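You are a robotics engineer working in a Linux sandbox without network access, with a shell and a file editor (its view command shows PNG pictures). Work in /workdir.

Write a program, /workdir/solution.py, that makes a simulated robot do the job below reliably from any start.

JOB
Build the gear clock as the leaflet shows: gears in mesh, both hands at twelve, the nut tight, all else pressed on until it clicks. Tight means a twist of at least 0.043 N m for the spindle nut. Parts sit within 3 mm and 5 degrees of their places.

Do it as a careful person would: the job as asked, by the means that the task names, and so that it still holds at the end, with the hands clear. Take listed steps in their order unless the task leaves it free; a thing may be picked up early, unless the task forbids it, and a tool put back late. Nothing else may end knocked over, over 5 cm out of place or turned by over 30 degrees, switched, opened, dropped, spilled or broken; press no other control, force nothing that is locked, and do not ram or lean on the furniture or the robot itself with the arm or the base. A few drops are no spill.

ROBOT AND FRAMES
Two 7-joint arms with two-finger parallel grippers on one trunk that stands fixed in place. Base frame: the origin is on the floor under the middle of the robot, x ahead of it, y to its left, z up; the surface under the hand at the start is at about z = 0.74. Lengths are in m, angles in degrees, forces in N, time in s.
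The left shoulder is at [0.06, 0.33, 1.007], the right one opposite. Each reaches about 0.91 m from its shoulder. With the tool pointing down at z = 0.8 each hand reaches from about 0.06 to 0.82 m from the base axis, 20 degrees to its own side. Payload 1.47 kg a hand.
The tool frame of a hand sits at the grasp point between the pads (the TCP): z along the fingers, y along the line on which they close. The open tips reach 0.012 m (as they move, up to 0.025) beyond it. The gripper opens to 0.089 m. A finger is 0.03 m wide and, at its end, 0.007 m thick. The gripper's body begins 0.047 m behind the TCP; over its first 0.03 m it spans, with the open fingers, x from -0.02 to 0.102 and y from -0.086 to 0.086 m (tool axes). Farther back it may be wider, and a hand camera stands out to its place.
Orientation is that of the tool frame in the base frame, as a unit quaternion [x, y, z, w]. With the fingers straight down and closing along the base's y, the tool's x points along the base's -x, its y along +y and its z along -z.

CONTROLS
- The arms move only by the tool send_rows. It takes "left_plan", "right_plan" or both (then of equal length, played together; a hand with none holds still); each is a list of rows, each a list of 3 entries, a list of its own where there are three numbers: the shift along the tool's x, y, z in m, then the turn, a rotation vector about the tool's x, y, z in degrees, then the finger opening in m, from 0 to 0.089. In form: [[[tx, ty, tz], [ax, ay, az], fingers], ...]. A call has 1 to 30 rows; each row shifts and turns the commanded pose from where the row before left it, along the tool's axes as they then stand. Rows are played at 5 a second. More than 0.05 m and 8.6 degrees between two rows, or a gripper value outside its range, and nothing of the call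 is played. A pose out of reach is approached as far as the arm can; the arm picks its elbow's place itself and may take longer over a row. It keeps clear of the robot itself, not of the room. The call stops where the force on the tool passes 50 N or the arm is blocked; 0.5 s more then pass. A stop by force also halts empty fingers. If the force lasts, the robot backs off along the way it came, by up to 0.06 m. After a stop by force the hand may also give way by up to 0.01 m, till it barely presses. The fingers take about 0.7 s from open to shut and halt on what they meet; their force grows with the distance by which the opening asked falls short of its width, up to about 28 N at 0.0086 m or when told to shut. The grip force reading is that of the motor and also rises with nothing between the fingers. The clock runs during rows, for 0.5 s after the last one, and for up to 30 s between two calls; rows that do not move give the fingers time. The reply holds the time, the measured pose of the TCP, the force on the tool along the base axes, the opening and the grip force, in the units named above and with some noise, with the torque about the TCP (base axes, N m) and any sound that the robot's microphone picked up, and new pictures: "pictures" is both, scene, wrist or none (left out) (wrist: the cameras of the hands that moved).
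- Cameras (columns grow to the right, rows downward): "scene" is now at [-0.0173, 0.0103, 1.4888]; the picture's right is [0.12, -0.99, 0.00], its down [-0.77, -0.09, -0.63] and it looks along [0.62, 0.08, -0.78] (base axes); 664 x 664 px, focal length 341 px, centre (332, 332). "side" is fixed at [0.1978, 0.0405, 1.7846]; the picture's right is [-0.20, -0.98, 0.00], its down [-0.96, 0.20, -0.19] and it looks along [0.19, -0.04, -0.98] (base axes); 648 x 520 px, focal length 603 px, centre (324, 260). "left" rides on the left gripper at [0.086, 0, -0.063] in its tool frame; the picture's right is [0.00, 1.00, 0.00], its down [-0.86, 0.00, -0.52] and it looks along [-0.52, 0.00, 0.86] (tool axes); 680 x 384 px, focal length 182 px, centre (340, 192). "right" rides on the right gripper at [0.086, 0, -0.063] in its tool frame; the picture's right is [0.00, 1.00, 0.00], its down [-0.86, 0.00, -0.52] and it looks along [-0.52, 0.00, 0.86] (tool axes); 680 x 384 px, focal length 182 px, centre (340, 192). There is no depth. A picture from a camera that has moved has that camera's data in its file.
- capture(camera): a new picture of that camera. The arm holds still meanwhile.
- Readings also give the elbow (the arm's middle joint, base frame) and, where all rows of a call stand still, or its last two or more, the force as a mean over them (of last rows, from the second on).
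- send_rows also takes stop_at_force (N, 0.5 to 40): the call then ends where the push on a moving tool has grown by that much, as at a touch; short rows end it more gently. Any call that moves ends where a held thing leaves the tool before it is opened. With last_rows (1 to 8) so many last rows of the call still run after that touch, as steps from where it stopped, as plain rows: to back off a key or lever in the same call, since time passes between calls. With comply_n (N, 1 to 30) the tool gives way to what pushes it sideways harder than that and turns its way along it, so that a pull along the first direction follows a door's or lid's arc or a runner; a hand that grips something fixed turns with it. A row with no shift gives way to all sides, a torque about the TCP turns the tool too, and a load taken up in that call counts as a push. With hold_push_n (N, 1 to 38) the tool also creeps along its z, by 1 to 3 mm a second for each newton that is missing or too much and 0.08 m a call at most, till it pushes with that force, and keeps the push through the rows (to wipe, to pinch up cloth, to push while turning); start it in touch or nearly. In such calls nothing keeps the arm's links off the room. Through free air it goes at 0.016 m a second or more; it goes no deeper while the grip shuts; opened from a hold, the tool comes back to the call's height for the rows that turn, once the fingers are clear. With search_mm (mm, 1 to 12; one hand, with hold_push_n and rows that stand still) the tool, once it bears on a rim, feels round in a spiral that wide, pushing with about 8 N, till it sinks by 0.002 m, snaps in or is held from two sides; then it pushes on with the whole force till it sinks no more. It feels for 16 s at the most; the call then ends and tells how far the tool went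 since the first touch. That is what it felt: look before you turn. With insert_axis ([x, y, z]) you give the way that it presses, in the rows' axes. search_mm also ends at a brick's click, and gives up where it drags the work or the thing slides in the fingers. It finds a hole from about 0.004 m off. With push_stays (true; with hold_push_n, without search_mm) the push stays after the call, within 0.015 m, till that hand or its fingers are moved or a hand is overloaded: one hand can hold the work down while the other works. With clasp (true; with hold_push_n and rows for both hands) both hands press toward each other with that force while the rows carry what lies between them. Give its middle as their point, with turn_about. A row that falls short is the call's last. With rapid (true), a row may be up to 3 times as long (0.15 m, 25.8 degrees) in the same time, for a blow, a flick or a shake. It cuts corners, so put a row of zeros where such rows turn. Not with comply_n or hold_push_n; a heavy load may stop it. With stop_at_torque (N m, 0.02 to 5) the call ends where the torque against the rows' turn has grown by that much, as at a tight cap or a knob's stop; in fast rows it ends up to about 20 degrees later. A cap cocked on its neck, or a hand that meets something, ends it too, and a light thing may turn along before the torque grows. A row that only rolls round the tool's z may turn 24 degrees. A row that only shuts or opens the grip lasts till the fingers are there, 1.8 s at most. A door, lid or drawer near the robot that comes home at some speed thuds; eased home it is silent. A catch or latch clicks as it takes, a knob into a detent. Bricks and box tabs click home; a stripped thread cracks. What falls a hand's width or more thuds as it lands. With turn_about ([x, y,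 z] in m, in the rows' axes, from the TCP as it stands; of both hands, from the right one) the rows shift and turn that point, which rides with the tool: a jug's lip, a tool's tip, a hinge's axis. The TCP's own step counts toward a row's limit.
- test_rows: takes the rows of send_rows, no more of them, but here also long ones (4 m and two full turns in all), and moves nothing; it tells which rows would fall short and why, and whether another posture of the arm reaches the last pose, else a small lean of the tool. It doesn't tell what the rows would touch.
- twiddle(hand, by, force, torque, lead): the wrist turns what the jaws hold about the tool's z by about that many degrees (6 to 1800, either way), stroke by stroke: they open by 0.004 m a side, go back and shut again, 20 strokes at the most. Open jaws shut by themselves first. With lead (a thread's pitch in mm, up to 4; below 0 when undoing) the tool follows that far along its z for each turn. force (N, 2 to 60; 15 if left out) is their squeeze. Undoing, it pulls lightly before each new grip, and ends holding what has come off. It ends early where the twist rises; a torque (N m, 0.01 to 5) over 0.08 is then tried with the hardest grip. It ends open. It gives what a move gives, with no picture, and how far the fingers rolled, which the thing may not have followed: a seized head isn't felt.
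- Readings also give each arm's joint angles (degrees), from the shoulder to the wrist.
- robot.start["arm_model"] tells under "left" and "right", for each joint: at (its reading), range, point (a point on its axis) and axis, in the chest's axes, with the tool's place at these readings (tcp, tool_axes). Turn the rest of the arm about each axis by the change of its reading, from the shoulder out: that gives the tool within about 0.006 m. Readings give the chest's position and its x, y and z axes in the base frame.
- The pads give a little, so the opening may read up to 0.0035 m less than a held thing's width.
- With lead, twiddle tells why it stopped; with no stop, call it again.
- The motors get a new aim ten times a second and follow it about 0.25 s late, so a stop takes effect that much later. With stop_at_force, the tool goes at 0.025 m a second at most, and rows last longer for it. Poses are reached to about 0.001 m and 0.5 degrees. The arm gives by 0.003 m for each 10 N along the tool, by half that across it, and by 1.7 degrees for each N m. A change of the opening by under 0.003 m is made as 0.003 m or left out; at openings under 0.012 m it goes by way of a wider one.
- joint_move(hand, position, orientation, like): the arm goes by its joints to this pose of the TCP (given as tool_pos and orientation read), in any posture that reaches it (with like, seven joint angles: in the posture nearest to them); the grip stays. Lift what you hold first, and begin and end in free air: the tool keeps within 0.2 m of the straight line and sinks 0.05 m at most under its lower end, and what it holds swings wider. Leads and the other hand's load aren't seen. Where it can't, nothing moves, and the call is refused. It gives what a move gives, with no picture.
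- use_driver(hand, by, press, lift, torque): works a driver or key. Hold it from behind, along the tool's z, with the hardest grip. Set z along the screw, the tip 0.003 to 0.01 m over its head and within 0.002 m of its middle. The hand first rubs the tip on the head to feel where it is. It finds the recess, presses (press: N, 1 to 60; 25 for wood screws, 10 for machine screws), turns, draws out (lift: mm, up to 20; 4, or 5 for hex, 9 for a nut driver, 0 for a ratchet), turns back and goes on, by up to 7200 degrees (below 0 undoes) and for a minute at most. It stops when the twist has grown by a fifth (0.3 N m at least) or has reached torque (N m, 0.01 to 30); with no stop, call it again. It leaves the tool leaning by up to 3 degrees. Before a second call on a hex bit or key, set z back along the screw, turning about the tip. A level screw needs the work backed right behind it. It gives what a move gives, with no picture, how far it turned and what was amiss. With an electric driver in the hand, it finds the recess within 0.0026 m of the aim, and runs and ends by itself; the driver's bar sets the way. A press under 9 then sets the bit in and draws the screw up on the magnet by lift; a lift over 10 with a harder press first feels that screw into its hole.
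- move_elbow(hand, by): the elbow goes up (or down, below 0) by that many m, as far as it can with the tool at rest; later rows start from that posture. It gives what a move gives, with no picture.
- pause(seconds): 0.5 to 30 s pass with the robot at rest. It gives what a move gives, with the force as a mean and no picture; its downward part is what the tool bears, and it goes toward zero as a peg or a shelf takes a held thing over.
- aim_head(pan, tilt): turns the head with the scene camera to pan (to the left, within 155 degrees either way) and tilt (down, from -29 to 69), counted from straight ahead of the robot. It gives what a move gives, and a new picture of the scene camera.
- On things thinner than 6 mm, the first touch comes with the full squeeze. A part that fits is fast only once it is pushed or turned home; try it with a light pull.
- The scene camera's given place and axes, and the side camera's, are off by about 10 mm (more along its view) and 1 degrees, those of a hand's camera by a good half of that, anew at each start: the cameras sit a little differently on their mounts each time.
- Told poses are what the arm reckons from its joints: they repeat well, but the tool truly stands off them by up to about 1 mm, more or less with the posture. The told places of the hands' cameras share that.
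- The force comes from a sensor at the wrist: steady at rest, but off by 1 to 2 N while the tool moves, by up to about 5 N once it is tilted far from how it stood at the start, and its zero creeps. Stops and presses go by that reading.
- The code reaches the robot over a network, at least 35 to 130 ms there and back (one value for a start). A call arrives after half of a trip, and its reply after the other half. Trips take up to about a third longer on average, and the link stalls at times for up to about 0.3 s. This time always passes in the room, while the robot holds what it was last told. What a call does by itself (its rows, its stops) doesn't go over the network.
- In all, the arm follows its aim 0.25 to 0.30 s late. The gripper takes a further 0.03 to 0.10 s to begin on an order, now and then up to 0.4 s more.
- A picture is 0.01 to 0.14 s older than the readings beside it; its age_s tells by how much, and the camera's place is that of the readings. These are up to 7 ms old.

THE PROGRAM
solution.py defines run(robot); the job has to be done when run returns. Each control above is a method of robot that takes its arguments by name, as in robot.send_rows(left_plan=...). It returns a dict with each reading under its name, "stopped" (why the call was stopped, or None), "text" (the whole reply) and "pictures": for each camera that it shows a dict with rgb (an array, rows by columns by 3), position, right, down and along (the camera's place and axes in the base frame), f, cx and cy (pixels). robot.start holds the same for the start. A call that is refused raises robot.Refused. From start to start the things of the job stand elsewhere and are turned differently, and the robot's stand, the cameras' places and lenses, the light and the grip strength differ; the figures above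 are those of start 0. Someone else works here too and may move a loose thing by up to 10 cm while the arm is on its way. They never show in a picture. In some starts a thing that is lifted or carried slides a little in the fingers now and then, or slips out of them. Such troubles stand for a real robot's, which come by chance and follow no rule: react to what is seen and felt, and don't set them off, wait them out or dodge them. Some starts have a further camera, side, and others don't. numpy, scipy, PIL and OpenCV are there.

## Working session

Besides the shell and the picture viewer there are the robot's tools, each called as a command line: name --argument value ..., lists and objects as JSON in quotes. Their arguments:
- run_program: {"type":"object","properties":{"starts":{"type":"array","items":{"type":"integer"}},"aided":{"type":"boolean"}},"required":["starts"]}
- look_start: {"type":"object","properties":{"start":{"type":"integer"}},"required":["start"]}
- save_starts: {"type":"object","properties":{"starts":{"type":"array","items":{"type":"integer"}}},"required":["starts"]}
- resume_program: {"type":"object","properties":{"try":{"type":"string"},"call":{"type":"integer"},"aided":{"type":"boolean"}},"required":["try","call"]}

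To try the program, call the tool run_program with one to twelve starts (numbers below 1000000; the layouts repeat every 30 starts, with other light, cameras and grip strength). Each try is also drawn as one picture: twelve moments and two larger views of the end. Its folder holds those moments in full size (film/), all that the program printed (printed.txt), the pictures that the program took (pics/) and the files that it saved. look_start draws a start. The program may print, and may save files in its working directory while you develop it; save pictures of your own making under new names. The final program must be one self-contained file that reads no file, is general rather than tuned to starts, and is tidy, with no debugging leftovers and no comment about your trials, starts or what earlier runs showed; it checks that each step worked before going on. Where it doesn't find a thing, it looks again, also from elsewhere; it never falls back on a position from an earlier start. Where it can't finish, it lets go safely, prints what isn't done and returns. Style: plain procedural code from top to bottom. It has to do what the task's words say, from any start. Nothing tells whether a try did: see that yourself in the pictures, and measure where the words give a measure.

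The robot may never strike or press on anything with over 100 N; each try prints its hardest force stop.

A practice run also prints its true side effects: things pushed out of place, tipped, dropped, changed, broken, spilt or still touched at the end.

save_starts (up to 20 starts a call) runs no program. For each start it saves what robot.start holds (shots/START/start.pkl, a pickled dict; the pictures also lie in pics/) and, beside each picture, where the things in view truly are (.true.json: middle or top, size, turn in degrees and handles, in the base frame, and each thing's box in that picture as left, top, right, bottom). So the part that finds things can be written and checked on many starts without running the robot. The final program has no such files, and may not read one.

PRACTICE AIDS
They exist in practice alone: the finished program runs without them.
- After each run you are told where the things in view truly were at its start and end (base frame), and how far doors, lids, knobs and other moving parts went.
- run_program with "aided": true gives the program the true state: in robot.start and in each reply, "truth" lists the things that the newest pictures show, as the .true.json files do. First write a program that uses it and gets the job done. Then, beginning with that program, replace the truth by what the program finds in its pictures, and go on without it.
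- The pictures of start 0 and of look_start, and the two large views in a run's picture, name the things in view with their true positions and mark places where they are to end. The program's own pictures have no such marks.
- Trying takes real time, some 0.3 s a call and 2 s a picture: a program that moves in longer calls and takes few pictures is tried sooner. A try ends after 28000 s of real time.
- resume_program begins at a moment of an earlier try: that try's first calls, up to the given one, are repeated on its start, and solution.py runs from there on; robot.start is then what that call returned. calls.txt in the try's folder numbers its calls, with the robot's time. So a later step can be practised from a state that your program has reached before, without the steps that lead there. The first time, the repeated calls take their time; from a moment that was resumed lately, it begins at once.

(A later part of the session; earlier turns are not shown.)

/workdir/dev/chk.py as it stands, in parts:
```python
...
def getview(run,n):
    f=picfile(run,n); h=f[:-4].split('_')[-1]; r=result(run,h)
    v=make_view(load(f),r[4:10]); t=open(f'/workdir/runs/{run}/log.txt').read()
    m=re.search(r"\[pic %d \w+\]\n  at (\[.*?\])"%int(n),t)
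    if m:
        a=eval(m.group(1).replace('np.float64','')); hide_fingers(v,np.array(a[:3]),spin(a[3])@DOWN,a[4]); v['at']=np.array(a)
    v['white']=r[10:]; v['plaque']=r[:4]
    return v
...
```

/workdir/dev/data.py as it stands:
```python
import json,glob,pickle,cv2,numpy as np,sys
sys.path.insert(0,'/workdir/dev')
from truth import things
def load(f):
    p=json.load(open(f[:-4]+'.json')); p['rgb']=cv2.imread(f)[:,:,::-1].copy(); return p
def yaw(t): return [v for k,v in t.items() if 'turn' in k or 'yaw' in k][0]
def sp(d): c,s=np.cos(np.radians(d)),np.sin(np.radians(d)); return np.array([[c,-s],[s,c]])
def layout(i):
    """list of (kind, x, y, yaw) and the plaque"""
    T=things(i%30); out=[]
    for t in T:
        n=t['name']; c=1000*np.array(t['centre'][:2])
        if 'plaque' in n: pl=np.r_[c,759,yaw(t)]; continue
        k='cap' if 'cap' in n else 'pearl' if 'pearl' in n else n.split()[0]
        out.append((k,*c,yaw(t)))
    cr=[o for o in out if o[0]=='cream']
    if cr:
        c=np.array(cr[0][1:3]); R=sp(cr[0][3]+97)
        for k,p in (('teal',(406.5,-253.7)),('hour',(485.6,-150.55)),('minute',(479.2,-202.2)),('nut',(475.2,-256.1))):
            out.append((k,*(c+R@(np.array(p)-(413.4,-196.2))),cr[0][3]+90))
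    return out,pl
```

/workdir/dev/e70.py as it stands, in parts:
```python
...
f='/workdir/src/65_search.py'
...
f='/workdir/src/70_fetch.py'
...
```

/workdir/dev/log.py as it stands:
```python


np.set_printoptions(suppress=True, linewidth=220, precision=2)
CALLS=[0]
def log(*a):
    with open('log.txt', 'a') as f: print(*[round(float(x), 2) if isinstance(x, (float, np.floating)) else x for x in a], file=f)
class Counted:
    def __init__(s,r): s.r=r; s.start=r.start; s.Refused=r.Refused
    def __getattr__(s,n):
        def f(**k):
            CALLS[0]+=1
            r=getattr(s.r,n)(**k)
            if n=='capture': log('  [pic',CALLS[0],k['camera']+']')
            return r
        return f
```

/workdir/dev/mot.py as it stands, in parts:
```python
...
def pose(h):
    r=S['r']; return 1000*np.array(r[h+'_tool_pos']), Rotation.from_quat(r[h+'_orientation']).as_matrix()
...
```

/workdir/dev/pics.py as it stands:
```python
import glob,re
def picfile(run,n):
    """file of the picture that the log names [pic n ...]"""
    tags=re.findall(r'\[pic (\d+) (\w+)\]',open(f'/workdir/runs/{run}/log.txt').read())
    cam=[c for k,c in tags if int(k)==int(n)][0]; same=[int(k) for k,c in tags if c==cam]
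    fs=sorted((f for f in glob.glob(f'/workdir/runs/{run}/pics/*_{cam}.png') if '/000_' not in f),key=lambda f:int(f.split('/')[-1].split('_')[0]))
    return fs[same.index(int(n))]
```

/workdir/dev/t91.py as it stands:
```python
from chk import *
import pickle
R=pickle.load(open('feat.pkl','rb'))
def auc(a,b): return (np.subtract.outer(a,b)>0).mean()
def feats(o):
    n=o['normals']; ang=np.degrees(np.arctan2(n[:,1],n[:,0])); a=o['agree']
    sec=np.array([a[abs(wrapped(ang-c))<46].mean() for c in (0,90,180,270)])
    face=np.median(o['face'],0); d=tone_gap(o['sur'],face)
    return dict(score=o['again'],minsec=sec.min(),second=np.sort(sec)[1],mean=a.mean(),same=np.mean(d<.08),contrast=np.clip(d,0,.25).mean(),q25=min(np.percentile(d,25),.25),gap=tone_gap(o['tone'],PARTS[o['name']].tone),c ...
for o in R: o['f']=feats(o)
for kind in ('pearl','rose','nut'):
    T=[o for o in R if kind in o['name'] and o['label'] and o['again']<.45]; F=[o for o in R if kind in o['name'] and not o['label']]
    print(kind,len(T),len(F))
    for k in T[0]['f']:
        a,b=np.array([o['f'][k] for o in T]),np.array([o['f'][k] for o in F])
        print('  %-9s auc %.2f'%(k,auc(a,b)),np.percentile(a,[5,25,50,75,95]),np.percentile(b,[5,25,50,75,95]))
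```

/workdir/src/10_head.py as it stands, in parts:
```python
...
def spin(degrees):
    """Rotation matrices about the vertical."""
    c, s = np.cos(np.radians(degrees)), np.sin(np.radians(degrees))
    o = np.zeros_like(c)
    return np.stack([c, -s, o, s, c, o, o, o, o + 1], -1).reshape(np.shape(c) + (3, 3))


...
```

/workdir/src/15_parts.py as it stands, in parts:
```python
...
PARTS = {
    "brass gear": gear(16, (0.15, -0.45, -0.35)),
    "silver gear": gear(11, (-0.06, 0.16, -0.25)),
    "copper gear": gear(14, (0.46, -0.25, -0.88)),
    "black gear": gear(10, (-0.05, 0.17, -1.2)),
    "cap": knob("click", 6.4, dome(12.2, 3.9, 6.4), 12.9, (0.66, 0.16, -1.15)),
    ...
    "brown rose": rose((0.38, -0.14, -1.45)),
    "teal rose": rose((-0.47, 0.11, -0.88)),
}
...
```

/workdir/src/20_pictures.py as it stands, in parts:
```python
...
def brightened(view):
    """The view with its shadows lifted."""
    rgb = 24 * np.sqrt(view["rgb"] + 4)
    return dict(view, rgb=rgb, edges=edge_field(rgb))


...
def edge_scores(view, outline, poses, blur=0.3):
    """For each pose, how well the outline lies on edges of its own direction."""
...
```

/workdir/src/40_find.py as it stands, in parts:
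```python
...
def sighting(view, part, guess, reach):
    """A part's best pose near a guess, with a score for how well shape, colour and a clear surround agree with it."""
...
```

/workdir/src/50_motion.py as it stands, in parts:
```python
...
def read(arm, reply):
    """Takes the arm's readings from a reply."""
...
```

```bash
cd /workdir/dev; cat > t92.py <<'E'
exec(open('t91.py').read().split("for kind in")[0])
for nm,fn in dict(old=lambda f:f['score'],m1=lambda f:f['score']+.5*(f['minsec']-.2),m2=lambda f:f['score']+(f['minsec']-.2),two=lambda f:f['score']+.5*(f['minsec']+f['second']-.5),two2=lambda f:f['score']+(f['minsec']+f['second']-.5)).items():
    print(nm)
    for kind in ('cap','pearl','nut','cream','pink','brown','teal'):
        a=np.array([fn(o['f']) for o in R if kind in o['name'] and o['label']]); b=np.array([fn(o['f']) for o in R if kind in o['name'] and not o['label']])
        print('  %-6s auc %.3f'%(kind,auc(a,b)),len(a),len(b),' miss/false at',*['%.2f:%d/%d'%(t,(a<t).sum(),(b>t).sum()) for t in (.15,.2,.25,.3,.36)])
fn=lambda f:f['score']+.5*(f['minsec']+f['second']-.5)
T=sorted([o for o in R if o['label']],key=lambda o:fn(o['f']))[:40]; F=sorted([o for o in R if not o['label']],key=lambda o:-fn(o['f']))[:100]
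ims=[]
for o in T+F:
    im=cv2.resize(o['im'],(92,92)); cv2.putText(im,'%.2f %s%d'%(fn(o['f']),o['name'][:2],o['lean']),(1,11),0,.4,(0,255,0) if o['label'] else (0,0,255),1); ims.append(im)
cv2.imwrite('a.png',np.vstack([np.hstack(ims[i:i+20]) for i in range(0,140,20)]))
E
python3 t92.py
```

```text
old
  cap    auc 0.823 421 10  miss/false at 0.15:1/9 0.20:2/8 0.25:2/7 0.30:7/4 0.36:19/3
  pearl  auc 0.958 350 193  miss/false at 0.15:0/185 0.20:0/174 0.25:2/130 0.30:8/52 0.36:24/23
  nut    auc 1.000 61 17  miss/false at 0.15:0/16 0.20:0/10 0.25:0/7 0.30:0/0 0.36:0/0
  cream  auc 0.937 101 56  miss/false at 0.15:0/54 0.20:0/44 0.25:3/30 0.30:6/16 0.36:14/6
  pink   auc 0.986 82 7  miss/false at 0.15:1/4 0.20:1/1 0.25:3/0 0.30:8/0 0.36:13/0
  brown  auc 0.952 71 149  miss/false at 0.15:0/128 0.20:2/80 0.25:4/40 0.30:9/10 0.36:25/0
  teal   auc 0.871 65 114  miss/false at 0.15:0/99 0.20:1/75 0.25:2/56 0.30:5/45 0.36:13/24
m1
  cap    auc 0.797 421 10  miss/false at 0.15:1/10 0.20:2/8 0.25:2/8 0.30:3/7 0.36:7/6
  pearl  auc 0.961 350 193  miss/false at 0.15:3/114 0.20:3/65 0.25:4/45 0.30:6/33 0.36:15/26
  nut    auc 1.000 61 17  miss/false at 0.15:0/11 0.20:0/9 0.25:0/7 0.30:0/3 0.36:0/0
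  cream  auc 0.968 101 56  miss/false at 0.15:3/20 0.20:8/10 0.25:12/2 0.30:16/0 0.36:21/0
  pink   auc 0.993 82 7  miss/false at 0.15:1/0 0.20:4/0 0.25:6/0 0.30:9/0 0.36:14/0
  brown  auc 0.976 71 149  miss/false at 0.15:4/17 0.20:4/9 0.25:7/2 0.30:10/1 0.36:21/0
  teal   auc 0.961 65 114  miss/false at 0.15:1/45 0.20:3/31 0.25:5/19 0.30:6/14 0.36:11/9
m2
  cap    auc 0.779 421 10  miss/false at 0.15:1/10 0.20:2/9 0.25:3/8 0.30:3/8 0.36:8/7
  pearl  auc 0.956 350 193  miss/false at 0.15:4/55 0.20:4/44 0.25:6/37 0.30:9/34 0.36:14/30
  nut    auc 0.999 61 17  miss/false at 0.15:0/11 0.20:0/9 0.25:0/7 0.30:0/4 0.36:0/1
  cream  auc 0.964 101 56  miss/false at 0.15:14/1 0.20:14/0 0.25:15/0 0.30:20/0 0.36:24/0
  pink   auc 0.991 82 7  miss/false at 0.15:5/0 0.20:5/0 0.25:7/0 0.30:10/0 0.36:15/0
  brown  auc 0.976 71 149  miss/false at 0.15:5/6 0.20:8/5 0.25:12/2 0.30:15/1 0.36:19/1
  teal   auc 0.978 65 114  miss/false at 0.15:4/19 0.20:4/12 0.25:6/6 0.30:6/5 0.36:11/0
two
  cap    auc 0.797 421 10  miss/false at 0.15:1/10 0.20:2/8 0.25:2/8 0.30:3/8 0.36:5/7
  pearl  auc 0.957 350 193  miss/false at 0.15:3/59 0.20:3/44 0.25:3/38 0.30:5/35 0.36:6/31
  nut    auc 1.000 61 17  miss/false at 0.15:0/10 0.20:0/8 0.25:0/8 0.30:0/5 0.36:0/1
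  cream  auc 0.963 101 56  miss/false at 0.15:12/3 0.20:14/0 0.25:17/0 0.30:20/0 0.36:22/0
  pink   auc 0.991 82 7  miss/false at 0.15:2/0 0.20:5/0 0.25:6/0 0.30:10/0 0.36:14/0
  brown  auc 0.990 71 149  miss/false at 0.15:4/7 0.20:4/6 0.25:9/1 0.30:11/1 0.36:19/1
  teal   auc 0.981 65 114  miss/false at 0.15:3/20 0.20:5/15 0.25:6/10 0.30:7/4 0.36:11/0
two2
  cap    auc 0.790 421 10  miss/false at 0.15:1/10 0.20:1/9 0.25:2/8 0.30:2/8 0.36:3/8
  pearl  auc 0.952 350 193  miss/false at 0.15:3/42 0.20:3/40 0.25:4/38 0.30:5/34 0.36:6/34
  nut    auc 0.999 61 17  miss/false at 0.15:0/9 0.20:0/9 0.25:0/8 0.30:0/7 0.36:0/5
  cream  auc 0.948 101 56  miss/false at 0.15:18/0 0.20:19/0 0.25:21/0 0.30:23/0 0.36:25/0
  pink   auc 0.990 82 7  miss/false at 0.15:5/0 0.20:6/0 0.25:8/0 0.30:12/0 0.36:12/0
  brown  auc 0.990 71 149  miss/false at 0.15:6/5 0.20:8/4 0.25:12/2 0.30:15/1 0.36:19/1
  teal   auc 0.988 65 114  miss/false at 0.15:6/3 0.20:6/1 0.25:6/1 0.30:7/1 0.36:10/1
```

View /workdir/dev/a.png

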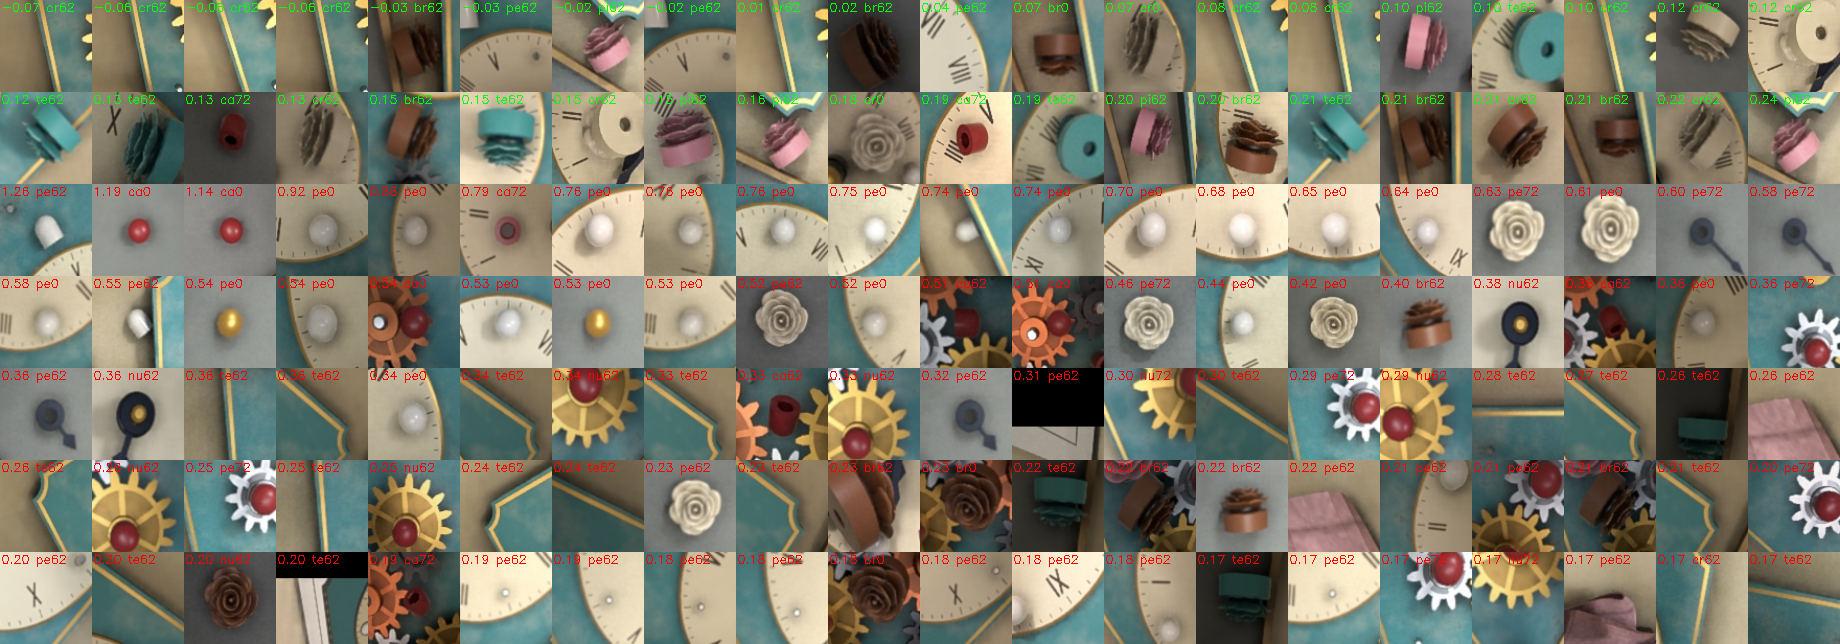

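```bash
cd /workdir/dev; cat > t93.py <<'E'
from chk import *
import pickle
R=pickle.load(open('feat.pkl','rb'))
def auc(a,b): return (np.subtract.outer(a,b)>0).mean()
def weak(view,p,pose):
    sides=[p.outline[p.outline[:,0]@way>0.69] for way in spin(np.arange(0,360,90))[...,0]]
    return sum(sorted(edge_scores(view,s,pose) for s in sides)[:2])
for o in R:
    if o['name']=='cap' and o['again']>.5 or o['again']>.6: o['w']=o['wb']=1; continue
    v=getview(o['run'],o['pic']); part=PARTS[o['name']]; p=[q for q in [part]+part.fallen if q.lean==o['lean']][0]
    s=sighting(v,p,o['pose'],1.25); o['w']=weak(v,p,s.pose); o['wb']=weak(brightened(v),p,s.pose)
for k in ('w','wb'):
    print(k)
    for kind in ('cap','pearl','nut','cream','pink','brown','teal'):
        fn=lambda o:o['again']+.5*o[k]-.25
        a=np.array([fn(o) for o in R if kind in o['name'] and o['label']]); b=np.array([fn(o) for o in R if kind in o['name'] and not o['label']])
        print('  %-6s auc %.3f'%(kind,auc(a,b)),len(a),len(b),' miss/false at',*['%.2f:%d/%d'%(t,(a<t).sum(),(b>t).sum()) for t in (0,.15,.2,.25,.3,.36)])
print([(o['pic'],round(o['again'],2),round(o['w'],2),round(o['wb'],2)) for o in R if o['run']=='047_start24' and o['name']=='teal rose' and o['pic']<2200])
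E
python3 t93.py
```

```text
w
  cap    auc 0.808 421 10  miss/false at 0.00:0/10 0.15:1/10 0.20:2/8 0.25:2/8 0.30:3/8 0.36:5/7
  pearl  auc 0.956 350 193  miss/false at 0.00:2/152 0.15:3/57 0.20:3/43 0.25:3/37 0.30:5/34 0.36:6/31
  nut    auc 1.000 61 17  miss/false at 0.00:0/17 0.15:0/10 0.20:0/8 0.25:0/8 0.30:0/5 0.36:0/1
  cream  auc 0.963 101 56  miss/false at 0.00:4/20 0.15:12/3 0.20:14/0 0.25:17/0 0.30:20/0 0.36:22/0
  pink   auc 0.991 82 7  miss/false at 0.00:1/3 0.15:2/1 0.20:5/0 0.25:6/0 0.30:10/0 0.36:14/0
  brown  auc 0.990 71 149  miss/false at 0.00:1/22 0.15:4/7 0.20:4/6 0.25:9/1 0.30:11/1 0.36:19/1
  teal   auc 0.980 65 114  miss/false at 0.00:0/55 0.15:3/20 0.20:5/16 0.25:6/10 0.30:7/4 0.36:11/0
wb
  cap    auc 0.791 421 10  miss/false at 0.00:0/10 0.15:0/10 0.20:1/10 0.25:2/8 0.30:2/8 0.36:3/8
  pearl  auc 0.954 350 193  miss/false at 0.00:2/152 0.15:3/58 0.20:3/42 0.25:3/36 0.30:5/34 0.36:7/32
  nut    auc 1.000 61 17  miss/false at 0.00:0/17 0.15:0/11 0.20:0/9 0.25:0/8 0.30:0/5 0.36:0/2
  cream  auc 0.959 101 56  miss/false at 0.00:4/20 0.15:12/3 0.20:14/0 0.25:16/0 0.30:20/0 0.36:22/0
  pink   auc 0.991 82 7  miss/false at 0.00:1/3 0.15:2/1 0.20:4/0 0.25:6/0 0.30:8/0 0.36:14/0
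  brown  auc 0.991 71 149  miss/false at 0.00:1/22 0.15:3/8 0.20:4/7 0.25:8/5 0.30:9/1 0.36:14/1
  teal   auc 0.981 65 114  miss/false at 0.00:0/54 0.15:4/20 0.20:4/17 0.25:6/10 0.30:6/6 0.36:9/0
[(2063, np.float64(0.23), np.float64(0.38), np.float64(0.51)), (2067, np.float64(0.22), np.float64(0.23), np.float64(0.27)), (2071, np.float64(0.16), np.float64(0.13), np.float64(0.16)), (2094, np.float64(0.16), np.float64(0.71), np.float64(0.85)), (2101, np.float64(0.38), np.float64(0.15), np.float64(0.17)), (2109, np.float64(0.34), np.float64(0.29), np.float64(0.31)), (2129, np.float64(0.31), np.float64(0.32), np.float64(0.42)), (2149, np.float64(0.17), np.float64(0.15), np.float64(0.18)), (2157, np.float64(0.24), np.float64(0.15), np.float64(0.18)), (2164, np.float64(0.56), np.float64(0.05), np.float64(0.06)), (2172, np.float64(0.37), np.float64(0.06), np.float64(0.05)), (2192, np.float64(0.1), np.float64(0.22), np.float64(0.26))]
```

```bash
cd /workdir && ls && ls src && wc -l src/*.py && cat build.py
```

```text
build.py
dev
pics
runs
shots
solution.py
src
start0
10_head.py
15_parts.py
20_pictures.py
30_plaque.py
40_find.py
50_motion.py
60_ready.py
65_search.py
70_fetch.py
80_fit.py
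  137 src/10_head.py
  101 src/15_parts.py
  158 src/20_pictures.py
   62 src/30_plaque.py
  222 src/40_find.py
  155 src/50_motion.py
  137 src/60_ready.py
  133 src/65_search.py
  267 src/70_fetch.py
  410 src/80_fit.py
 1782 total
import sys,glob
fs=sorted(glob.glob('/workdir/src/*.py'))
final='final' in sys.argv
t=''
for f in fs:
    t+=open(f).read()
    if f.endswith('10_head.py') and not final: t+=open('/workdir/dev/log.py').read()
if final: t=''.join(l for l in t.splitlines(True) if not l.rstrip().endswith('#dev'))
else:
    t+='\n\n_run=run\ndef run(robot):\n    import traceback\n    try: _run(Counted(robot))\n    except Exception: log(traceback.format_exc()); raise\n'
    for a in sys.argv[1:]: t+=open(a).read()
open('/workdir/solution.py','w').write(t); compile(t,'s','exec'); print(len(t.splitlines()),'lines')
```

```bash
cd /workdir && cat src/40_find.py
```

```text
# Seeing the parts

def tone_of(colours):
    logs = np.log(colours + 5)
    return np.stack([logs[..., 0] - logs[..., 1], logs[..., 2] - logs[..., 1], logs[..., 1]], -1)


def tone_at(view, points):
    return tone_of(np.median(sample(view["rgb"], project(view, points)), 0))


def tone_gap(a, b):
    return np.linalg.norm((a - b) * [1, 1, 0.22], axis=-1)


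def busy(view, points):
    """How strong the edges are at points, from 0 to 1."""
    return np.linalg.norm(sample(view["edges"], project(view, points)), axis=-1)


def at_level(view, point, level):
    """Where the line of sight through a point meets a height."""
    return point + (point - view["eye"]) * ((level - point[..., 2]) / (point[..., 2] - view["eye"][2]))[..., None]


def fit_part(view, part, guess, reach, swing):
    """A part's pose within a reach and a swing of a guess, and how well its outline fits there."""
    swing = min(swing, part.period / 2)
    poses = around(guess, reach, 1.25, np.linspace(-swing, swing, 1 + 2 * int(np.ceil(swing / 4))))
    pose = poses[edge_scores(view, part.outline, poses, 0.7).argmax()]
    pose, _ = fit_outline(lambda trial: [(view, trial)], part.outline, pose, [2, 2, 0.01, 5], [1.5, 1.2, 1.2])
    return pose, edge_scores(view, part.outline, pose)


def peaks_of(scores, least, count):
    """The indices of the highest local peaks in a map."""
    rows, columns = np.nonzero((scores == cv2.dilate(scores, np.ones((7, 7)))) & (scores > least))
    order = np.argsort(-scores[rows, columns])[:count]
    return rows[order], columns[order]


def lumps(view, part, centre, half):
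    """Points at the height of a centre where something of about a part's size and colour stands out."""
    grid = level_grid(centre, half + 36, 2)
    pixels = project(view, grid)
    colours = sample(view["rgb"], pixels)
    tones = tone_of(colours)
    contrast = np.linalg.norm(tones - tone_of(cv2.medianBlur(colours.astype(np.uint8), 41) + 0.0), axis=-1)
    alike = np.exp(-(tone_gap(tones - view["white"], part.tone) / 0.3) ** 2)
    stuff = alike * np.clip(np.maximum(contrast / 0.3, 2 * busy(view, grid) - 0.6), 0, 1) * in_picture(view, pixels)
    span = apart(level_grid(STILL, 36, 2), STILL)
    core, halo = span < part.radius, (span > part.radius + 3) & (span < part.radius + 9)
    pattern = core / core.sum() - halo / halo.sum()
    scores = cv2.matchTemplate(stuff.astype(np.float32), pattern.astype(np.float32), cv2.TM_CCORR)
    return grid[18:-18, 18:-18][peaks_of(scores, max(0.1, 0.3 * scores.max()), 10)]


def rounds(view, plaque, part, centre, half):
    """Points at the height of a centre where a round outline of a part's size shows, even on ground of its colour."""
    grid = level_grid(centre, half, 2)
    pixels = project(view, grid)
    gap = tone_gap(tone_of(sample(cv2.blur(view["rgb"], (5, 5)), pixels)) - view["white"], part.tone)
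    scores = edge_scores(view, part.outline[::2], standing_at(view, plaque, part, grid), 1.2) - 0.6 * gap
    return grid[peaks_of((scores * in_picture(view, pixels)).astype(np.float32), 0.05, 6)]


def past_edge(plaque, points):
    return (abs(spot_of(plaque, points)) - BOARD).max(-1)


def ground_at(plaque, points):
    """The height of what lies under points: the dial, the plaque or else a tray."""
    on_dial = apart(spot_of(plaque, points), DIAL) < 59
    return plaque[2] + np.where(past_edge(plaque, points) < 0, DIAL_HEIGHT * on_dial, -TRAY_DEPTH)


def standing_at(view, plaque, part, points):
    """The poses of a part whose middle is seen at points."""
    ground = ground_at(plaque, at_level(view, points, plaque[2] + 5))
    return np.concatenate([at_level(view, points, ground + part.height / 2)[..., :2],
                           np.stack([ground, 0 * ground], -1)], -1)


def petal_score(view, part, pose):
    """How well a picture agrees with a fallen rose, whose foot is plain and whose petals are full of edges."""
    if not part.period:
        return 0.2 - busy(view, placed(circles([9], part.height), pose)).mean()
    foot, petals = (np.array([(x, y, 25) for y in range(-7, 8)]) for x in (6.5, -3))
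    return busy(view, placed(petals, pose)).mean() - busy(view, placed(foot, pose)).mean() - 0.3


def sighting(view, part, guess, reach):
    """A part's best pose near a guess, with a score for how well shape, colour and a clear surround agree with it."""
    pose, score = fit_part(view, part, guess, reach, 180)
    tone = tone_at(view, placed(part.face, pose))
    surround, _, _ = drawn(view, ring(part.radius + 4, [(0, 0), (0, 0.8 * part.height)], 48), pose)
    crowded = np.mean(busy(view, placed(surround, pose)) > 0.5)
    if "CANDS" in globals(): CANDS.append((part, pose, score, tone - view["white"], crowded))  #dev
    score -= 0.6 * tone_gap(tone - view["white"], part.tone) + 0.8 * max(0, crowded - 0.25)
    if part.lean:
        score += 0.04 + part.petals * 0.5 * petal_score(view, part, pose)
    return SimpleNamespace(view=view, part=part, pose=pose, score=score, tone=tone - view["white"], slope=STILL[:2])


def leaning_gear(view, part, guess):
    """A sighting of a gear that may lean on something, found by the top of its hub.

    Its pose is that of an upright gear with the hub at the same place, and its slope points uphill.
    """
    bright, lift = brightened(view), np.r_[part.height * UP, 0]
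    grid = level_grid(at_level(view, guess[:3] + part.height / 2 * UP, guess[2] + part.height), 16, 0.7)
    hubs = edge_scores(bright, HUB_TOP, np.pad(grid, ((0, 0), (0, 0), (0, 1))), 0.8).astype(np.float32)
    tilts = [tilt for tilt in level_grid(STILL, 42, 7)[..., :2].reshape(-1, 2) if np.hypot(*tilt) < 45]
    best, start = -1, np.r_[guess + lift, 0, 0]
    for top in grid[peaks_of(hubs, 0, 3)]:
        for centre in (at_level(view, top, top[2] + extra) for extra in (-6, 0, 6, 12, 18, 24)):
            poses = around(np.r_[centre, 0], 0, 1, np.arange(6) * part.period / 6)
            for tilt in tilts:
                scores = edge_scores(tilted(bright, centre, tilt), part.outline, poses - lift, 1)
                if scores.max() > best:
                    best, start = scores.max(), np.r_[poses[scores.argmax()], tilt]
    values, _ = fit_outline(lambda trial: [(tilted(bright, trial[:3], trial[4:]), trial[:4] - lift)], part.outline,
                            start, [2, 2, 3, 5, 5, 5], [2.5, 2, 1.5, 1.2, 1.2])
    sight = sighting(tilted(view, values[:3], values[4:]), part, values[:4] - lift, 0)
    axis = turned([*values[4:], 0]) @ UP
    sight.view, sight.slope = view, -axis[:2] * (axis[2] < 0.99)
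    sight.pose[:2] += 4 * sight.slope
    sight.pose[2] += 6 * np.hypot(*sight.slope)
    log("   leaning", values, sight.score)  #dev
    return sight


def outdone(sight):
    """Tells if a part of another kind fits better where one was sighted."""
    part, gap = sight.part, tone_gap(sight.tone, sight.part.tone)
    others = [other for other in PARTS.values() if other.radius > 0.7 * part.radius and any(other.tone != part.tone)]
    rivals = [other for other in others
              if tone_gap(other.tone, part.tone) < 0.45 or tone_gap(other.tone, sight.tone) < gap]
    return any(sighting(sight.view, other, sight.pose, 1.25).score > sight.score for other in rivals)


def spot_parts(view, plaque, part, centre, half, fitted, wary):
    """Sightings of the loose parts of a kind near a centre; when wary, also of what might be a fallen one.

    fitted: middles and radii of the parts on the plaque.
    """
    centre = with_height(centre, plaque[2] - TRAY_DEPTH + part.height / 2)
    points = list(lumps(view, part, centre, half))
    if wary and part.fallen:
        points += list(rounds(view, plaque, part, centre, half))
    sights = []
    for point in points:
        if any(apart(at_level(view, middle, point[2]), point) < radius + 3 for middle, radius in fitted):
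            continue
        guess = standing_at(view, plaque, part, point)
        if wary and part.fit == "mesh":
            sight = leaning_gear(view, part, guess)
        else:
            sight = max((sighting(view, posture, guess + [0, 0, 0, yaw], 5) for posture, yaw in postures(part, wary)),
                        key=lambda seen: seen.score)
        if sight.score > (0.05 if wary else part.least) and not outdone(sight):
            sights.append(sight)
            log("   spotted", sight.pose, sight.score, sight.part.lean)  #dev
        elif sight.score > 0.6 * part.least: log("   rejected", sight.pose, sight.score)  #dev
    return sorted(sights, key=lambda seen: -seen.score)


def postures(part, wary):
    """The ways that a part may rest, each with the yaw around which to try it."""
    fallen = [(posture, yaw) for posture in part.fallen for yaw in ((0, 180) if posture.period else (0,))]
    return [(part, 0)] + fallen * wary


def knob_score(sight, tone):
    """How cleanly a knob's outline parts its tone from all else, and if it is on its head, how dark its bore is."""
    view, part, on_head = sight.view, sight.part, sight.part.lean and not sight.part.period
    unlike = np.linalg.norm((tone_of(view["rgb"]) - tone) * [1, 1, 0.1], axis=-1).astype(np.float32)
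    poses = around(sight.pose, 1.5, 0.375, np.arange(-12, 13, 6) if part.period else (0,))
    _, pixels, normals = drawn(view, part.outline[:40] if on_head else part.outline, poses)
    normals = normals * np.sign(((pixels - pixels.mean(1, keepdims=True)) * normals).sum(-1, keepdims=True))
    inside, outside, beyond = (sample(unlike, pixels + step * normals) for step in (-1.2, 1.2, 3.6))
    score = 2 * ((outside - inside) / (np.max([inside, outside, beyond], 0) + 0.03)).mean(-1).max()
    if on_head:
        rim, bore = (tone_at(view, placed(circles([radius], part.height), sight.pose)) for radius in (4.8, 1.2))
        score += 1.5 * np.clip((rim - bore).sum() - 0.3, -0.3, 0.3)
    return score


def identify(view, plaque, part, point):
    """How a part rests at a point, from a close picture from above. None if it isn't there."""
    guess = standing_at(view, plaque, part, point + part.height / 2 * UP)
    if part.fit == "mesh":
        sight = leaning_gear(view, part, guess)
        return sight if sight.score > part.least and not outdone(sight) else None
    sights = [sighting(view, posture, guess + [0, 0, extra, yaw], 7.5)
              for posture, yaw in postures(part, True) for extra in (-6, 0, 5)]
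    sight = max(sights, key=lambda seen: seen.score)
    if sight.score < 0.75 * part.least:
        log("   identify none", sight.pose, sight.score)  #dev
        return None
    trust = 0.3 if outdone(sight) else 1
    if part.fallen and not part.petals:
        tone = tone_at(view, placed(face_of(part.width, 0.7 * part.height, (0.25, 0.35)), sight.pose))
        sight = max(sights, key=lambda seen: seen.score + knob_score(seen, tone))
    log("   identify", sight.pose, sight.score, sight.part.lean, np.array([s.score + (knob_score(s, tone) if part.fallen and not part.petals else 0) for s in sights]).reshape(-1, 3).max(1))  #dev
    sight.pose[2], sight.score = guess[2], trust * sight.score
    return sight


def free_spot(view, pose, part, allowed):
    """The roomiest allowed point of the surface that a part stands on, or None."""
    grid = level_grid(pose, 200, 2)
    bare = ((busy(view, grid) < 0.4) & in_picture(view, project(view, grid))).astype(np.uint8)
    bare = cv2.erode(bare, np.ones((3, 3)), borderValue=0)
    _, labels = cv2.connectedComponents(bare, connectivity=4)
    beside = labels[(apart(grid, pose) < part.radius + 16) & (labels > 0)]
    if not len(beside):
        return None
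    room = 2 * cv2.distanceTransform(bare, cv2.DIST_L2, 5) * (labels == np.bincount(beside).argmax()) * allowed(grid)
    return grid[np.unravel_index(room.argmax(), room.shape)] if room.max() > part.radius + 6 else None
```

```bash
cd /workdir && cat src/65_search.py && cat dev/t93.py
```

```text
# Searching for a part

VIEWPOINTS = [(0, 270), (0, -270), (0, 60), (0, -60), (-90, 170), (-90, -170), (70, 220), (70, -220),
              (-70, 380), (-70, -380), (70, 390), (70, -390), (-120, 0), (70, 0)]


def seat_of(job, step, height=0.0):
    return on_plaque(job.plaque, step.spot, height)


def can_fit(job, arm, seat):
    return stretch(arm, seat) < REACH or arm is handiest(job, seat)


def arm_for(job, point, seat):
    """The arm that reaches both a part and its seat, else the one that is nearer to the part."""
    arms = [arm for arm in job.arms if can_fit(job, arm, seat) and reaches(job, arm, point)]
    return min(arms, key=lambda arm: (max(stretch(arm, point, seat), REACH - 40), arm is not job.arm),
               default=handiest(job, point))


def loose_parts(job, view, part, centre, half, wary=False):
    fitted = [(seat_of(job, step, step.home + step.part.height / 2), step.part.width / 2 if wary else step.part.radius)
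              for step in job.steps if step.done]
    return [seen for seen in spot_parts(view, job.plaque, part, centre, half, fitted, wary)
            if abs(seen.pose[1] - job.centre[1]) < SIDE_ROOM + 30]


def look_closely(job, step, sight):
    """Looks at a part with the fingers over it, following it if it has moved and turning the hand if it shows poorly.

    Returns the sighting, or None.
    """
    for turn in (0, 40, 80):
        arm = use(job, arm_for(job, sight.pose, seat_of(job, step)))
        arm.opening = step.part.width + 12
        place = within_reach(arm, sight.pose, REACH + 15)
        travel(job, arm, place, arm.side * min(120, abs(easy_yaw(arm, place)) + turn))
        sights = loose_parts(job, look(arm), step.part, place, 110)
        near = [seen for seen in sights if apart(seen.pose, place) < 20]
        if near and near[0].score > step.part.least + 0.1 * (turn < 80):
            return near[0]
        if sights and turn == 40:
            sight = min(sights, key=lambda seen: apart(seen.pose, place))
        log("  look again", turn)  #dev
    return None


def look_down(job, arm, point, ahead):
    """A close picture with the fingers so far beyond a point, as the reach and the leaflet allow."""
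    yaws = yaw_choices(arm, point)
    wanted = point[:3] + ahead * spin(yaws)[..., 0]
    places = np.array([within_reach(arm, place, REACH) for place in wanted])
    places[:, :2] = np.clip(places[:, :2], job.centre - SIDE_ROOM, job.centre + [100, SIDE_ROOM])
    best = np.argmin(apart(places, wanted) + 0.2 * abs(yaws - easy_yaw(arm, point)))
    arm.opening = 89
    travel(job, arm, places[best], yaws[best])
    glide(arm, with_height(arm.aim, job.plaque[2] + 54), step=11, rest=2)
    return look(arm)


def make_hunt(duds, sure):
    """What a search has checked, and its sightings that stayed under the score from which it is sure of a part."""
    return SimpleNamespace(checked=list(duds), sure=sure, doubtful=[])


def examine(job, step, points, hunt):
    """Looks from straight above at points where the part may be, until it is found upright or fallen."""
    for point in points:
        if any(apart(point, other) < 6 for other in hunt.checked):
            continue
        hunt.checked.append(point)
        arm = use(job, arm_for(job, point, seat_of(job, step)))
        sight = identify(look_down(job, arm, point, 80), job.plaque, step.part, point[:3])
        if sight is None or any(apart(sight.pose, seat_of(job, other)) < (other.part.width + step.part.width) / 2 - 4
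                                for other in job.steps if other.done):
            continue
        if sight.score > hunt.sure:
            return sight
        hunt.doubtful.append(sight)
        log("   doubtful")  #dev
    return None


def search_near(job, step, point, hunt):
    """Searches around a point for a part that may have fallen."""
    for ahead in (45, -20):
        view = look_down(job, use(job, arm_for(job, point, seat_of(job, step))), point, ahead)
        sights = loose_parts(job, view, step.part, point, 110, True)
        sights.sort(key=lambda seen: apart(seen.pose, point) - 400 * seen.score)
        sight = examine(job, step, [seen.pose for seen in sights[:4]], hunt)
        if sight is not None:
            return sight
    return None


def search(job, step, wary, hunt):
    """Searches from one viewpoint after another; when wary, also for a fallen part."""
    seat = seat_of(job, step)
    for viewpoint in list(job.viewpoints):
        place = with_height(job.centre + viewpoint, job.plaque[2])
        arm = use(job, handiest(job, place))
        arm.opening = 89
        log("  survey", viewpoint, arm.name, "WARY" * wary)  #dev
        travel(job, arm, within_reach(arm, place, 660), easy_yaw(arm, place), 140)
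        sights = [seen for seen in loose_parts(job, look(arm), step.part, arm.at, 150, wary)
                  if all(apart(seen.pose, point) > 6 for point in hunt.checked)][:4]
        if wary:
            sight = examine(job, step, [seen.pose for seen in sights], hunt)
        else:
            sights.sort(key=lambda seen: not can_fit(job, arm_for(job, seen.pose, seat), seat))
            sight = next(filter(None, (look_closely(job, step, seen) for seen in sights)), None)
        if sight is not None:
            job.viewpoints.sort(key=lambda other: other != viewpoint)
            return sight
    return None


def find_part(job, step, left_at, lost_at, duds):
    """Looks where the part was left or lost, then everywhere, warily first if one of its kind may have fallen,
    and last at what was doubtful. duds: places where what was taken for it could not be picked up.
    """
    hunt = make_hunt(duds, (0.36 - 0.05 * len(duds)) * (step.part.fit != "mesh"))
    wary, lead = step.name in job.upset, left_at if lost_at is None else lost_at
    sight = (left_at is not None and examine(job, step, [left_at], make_hunt(duds, 0))
             or lead is not None and search_near(job, step, lead, hunt)
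             or search(job, step, wary, hunt))
    hunt.checked = duds + [seen.pose for seen in hunt.doubtful]
    sight = sight or search(job, step, not wary, hunt)
    hunt.doubtful.sort(key=lambda seen: -seen.score)
    return sight or examine(job, step, [seen.pose for seen in hunt.doubtful], make_hunt(duds, 0))
from chk import *
import pickle
R=pickle.load(open('feat.pkl','rb'))
def auc(a,b): return (np.subtract.outer(a,b)>0).mean()
def weak(view,p,pose):
    sides=[p.outline[p.outline[:,0]@way>0.69] for way in spin(np.arange(0,360,90))[...,0]]
    return sum(sorted(edge_scores(view,s,pose) for s in sides)[:2])
for o in R:
    if o['name']=='cap' and o['again']>.5 or o['again']>.6: o['w']=o['wb']=1; continue
    v=getview(o['run'],o['pic']); part=PARTS[o['name']]; p=[q for q in [part]+part.fallen if q.lean==o['lean']][0]
    s=sighting(v,p,o['pose'],1.25); o['w']=weak(v,p,s.pose); o['wb']=weak(brightened(v),p,s.pose)
for k in ('w','wb'):
    print(k)
    for kind in ('cap','pearl','nut','cream','pink','brown','teal'):
        fn=lambda o:o['again']+.5*o[k]-.25
        a=np.array([fn(o) for o in R if kind in o['name'] and o['label']]); b=np.array([fn(o) for o in R if kind in o['name'] and not o['label']])
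        print('  %-6s auc %.3f'%(kind,auc(a,b)),len(a),len(b),' miss/false at',*['%.2f:%d/%d'%(t,(a<t).sum(),(b>t).sum()) for t in (0,.15,.2,.25,.3,.36)])
print([(o['pic'],round(o['again'],2),round(o['w'],2),round(o['wb'],2)) for o in R if o['run']=='047_start24' and o['name']=='teal rose' and o['pic']<2200])
```

```bash
cd /workdir && cat dev/e91.py | head -30; cat > dev/e94.py <<'E'
def sub(f,a,b):
    p='/workdir/src/'+f; t=open(p).read(); assert t.count(a)==1,(f,a,t.count(a)); open(p,'w').write(t.replace(a,b))
sub('40_find.py','''def identify(view, plaque, part, point):''','''def weak_sides(view, sight):
    """How well the two worst of its four sides fit a sighting's outline."""
    outline = sight.part.outline
    sides = [outline[outline[:, 0] @ way > 0.69] for way in spin(np.arange(0, 360, 90))[..., 0]]
    return sum(sorted(edge_scores(view, side, sight.pose) for side in sides)[:2])


def identify(view, plaque, part, point):''')
sub('40_find.py','''    sight.pose[2], sight.score = guess[2], trust * sight.score
''','''    sight.score = trust * (sight.score + 0.5 * weak_sides(brightened(view), sight) - 0.25)
    log("   closed", sight.score)  #dev
    sight.pose[2] = guess[2]
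''')
sub('65_search.py','(0.36 - 0.05 * len(duds))','(0.3 - 0.03 * len(duds))')
E
python3 dev/e94.py; cd dev; python3 t93.py
```

```text
def sub(f,a,b,n=1):
    p='/workdir/src/'+f; t=open(p).read(); assert t.count(a)==n,(f,a,t.count(a)); open(p,'w').write(t.replace(a,b))
sub('15_parts.py','''                           face=face_of(width, 0.7 * height))''','''                           face=face_of(width, 0.7 * height), size=max(width, height))''') if 'face=face_of(width, 0.7 * height))' in open('/workdir/src/15_parts.py').read() else sub('10_head.py','''                           face=face_of(width, 0.7 * height))''','''                           face=face_of(width, 0.7 * height), size=max(width, height))''')
sub('70_fetch.py','''    if holds(arm, part):
        glide(arm, arm.aim + 6 * UP, step=3, rest=3)
        log("  lift pull", zero - arm.force[2])  #dev
    if not holds(arm, part) or zero - arm.force[2] > 2.2:
''','''    alone = holds(arm, part) and arm.gap < part.size + 1
    if alone:
        glide(arm, arm.aim + 6 * UP, step=3, rest=3)
        log("  lift pull", zero - arm.force[2])  #dev
    if not alone or not holds(arm, part) or zero - arm.force[2] > 2.2:
''')
sub('70_fetch.py','''    """A roomy place for a part: where the arm has taken its largest one from, or else on the dial."""
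    return max(arm.vacated, key=lambda entry: entry[0], default=(0, dial_spot(job, arm)))[1]
''','''    """A new and roomy place for the held part: where the arm has taken a large one from, or else on the dial."""
    places = [(radius, spot) for radius, spot in arm.vacated if apart(spot, arm.source) > 30]
    return max(places, key=lambda entry: entry[0], default=(0, dial_spot(job, arm)))[1]
''')
sub('65_search.py','''hunt = make_hunt(duds, 0.36 * (step.part.fit != "mesh"))''','''hunt = make_hunt(duds, (0.36 - 0.05 * len(duds)) * (step.part.fit != "mesh"))''')
w
  cap    auc 0.808 421 10  miss/false at 0.00:0/10 0.15:1/10 0.20:2/8 0.25:2/8 0.30:3/8 0.36:5/7
  pearl  auc 0.956 350 193  miss/false at 0.00:2/152 0.15:3/57 0.20:3/43 0.25:3/37 0.30:5/34 0.36:6/31
  nut    auc 1.000 61 17  miss/false at 0.00:0/17 0.15:0/10 0.20:0/8 0.25:0/8 0.30:0/5 0.36:0/1
  cream  auc 0.963 101 56  miss/false at 0.00:4/20 0.15:12/3 0.20:14/0 0.25:17/0 0.30:20/0 0.36:22/0
  pink   auc 0.991 82 7  miss/false at 0.00:1/3 0.15:2/1 0.20:5/0 0.25:6/0 0.30:10/0 0.36:14/0
  brown  auc 0.990 71 149  miss/false at 0.00:1/22 0.15:4/7 0.20:4/6 0.25:9/1 0.30:11/1 0.36:19/1
  teal   auc 0.980 65 114  miss/false at 0.00:0/55 0.15:3/20 0.20:5/16 0.25:6/10 0.30:7/4 0.36:11/0
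wb
  cap    auc 0.791 421 10  miss/false at 0.00:0/10 0.15:0/10 0.20:1/10 0.25:2/8 0.30:2/8 0.36:3/8
  pearl  auc 0.954 350 193  miss/false at 0.00:2/152 0.15:3/58 0.20:3/42 0.25:3/36 0.30:5/34 0.36:7/32
  nut    auc 1.000 61 17  miss/false at 0.00:0/17 0.15:0/11 0.20:0/9 0.25:0/8 0.30:0/5 0.36:0/2
  cream  auc 0.959 101 56  miss/false at 0.00:4/20 0.15:12/3 0.20:14/0 0.25:16/0 0.30:20/0 0.36:22/0
  pink   auc 0.991 82 7  miss/false at 0.00:1/3 0.15:2/1 0.20:4/0 0.25:6/0 0.30:8/0 0.36:14/0
  brown  auc 0.991 71 149  miss/false at 0.00:1/22 0.15:3/8 0.20:4/7 0.25:8/5 0.30:9/1 0.36:14/1
  teal   auc 0.981 65 114  miss/false at 0.00:0/54 0.15:4/20 0.20:4/17 0.25:6/10 0.30:6/6 0.36:9/0
[(2063, np.float64(0.23), np.float64(0.38), np.float64(0.51)), (2067, np.float64(0.22), np.float64(0.23), np.float64(0.27)), (2071, np.float64(0.16), np.float64(0.13), np.float64(0.16)), (2094, np.float64(0.16), np.float64(0.71), np.float64(0.85)), (2101, np.float64(0.38), np.float64(0.15), np.float64(0.17)), (2109, np.float64(0.34), np.float64(0.29), np.float64(0.31)), (2129, np.float64(0.31), np.float64(0.32), np.float64(0.42)), (2149, np.float64(0.17), np.float64(0.15), np.float64(0.18)), (2157, np.float64(0.24), np.float64(0.15), np.float64(0.18)), (2164, np.float64(0.56), np.float64(0.05), np.float64(0.06)), (2172, np.float64(0.37), np.float64(0.06), np.float64(0.05)), (2192, np.float64(0.1), np.float64(0.22), np.float64(0.26))]
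```

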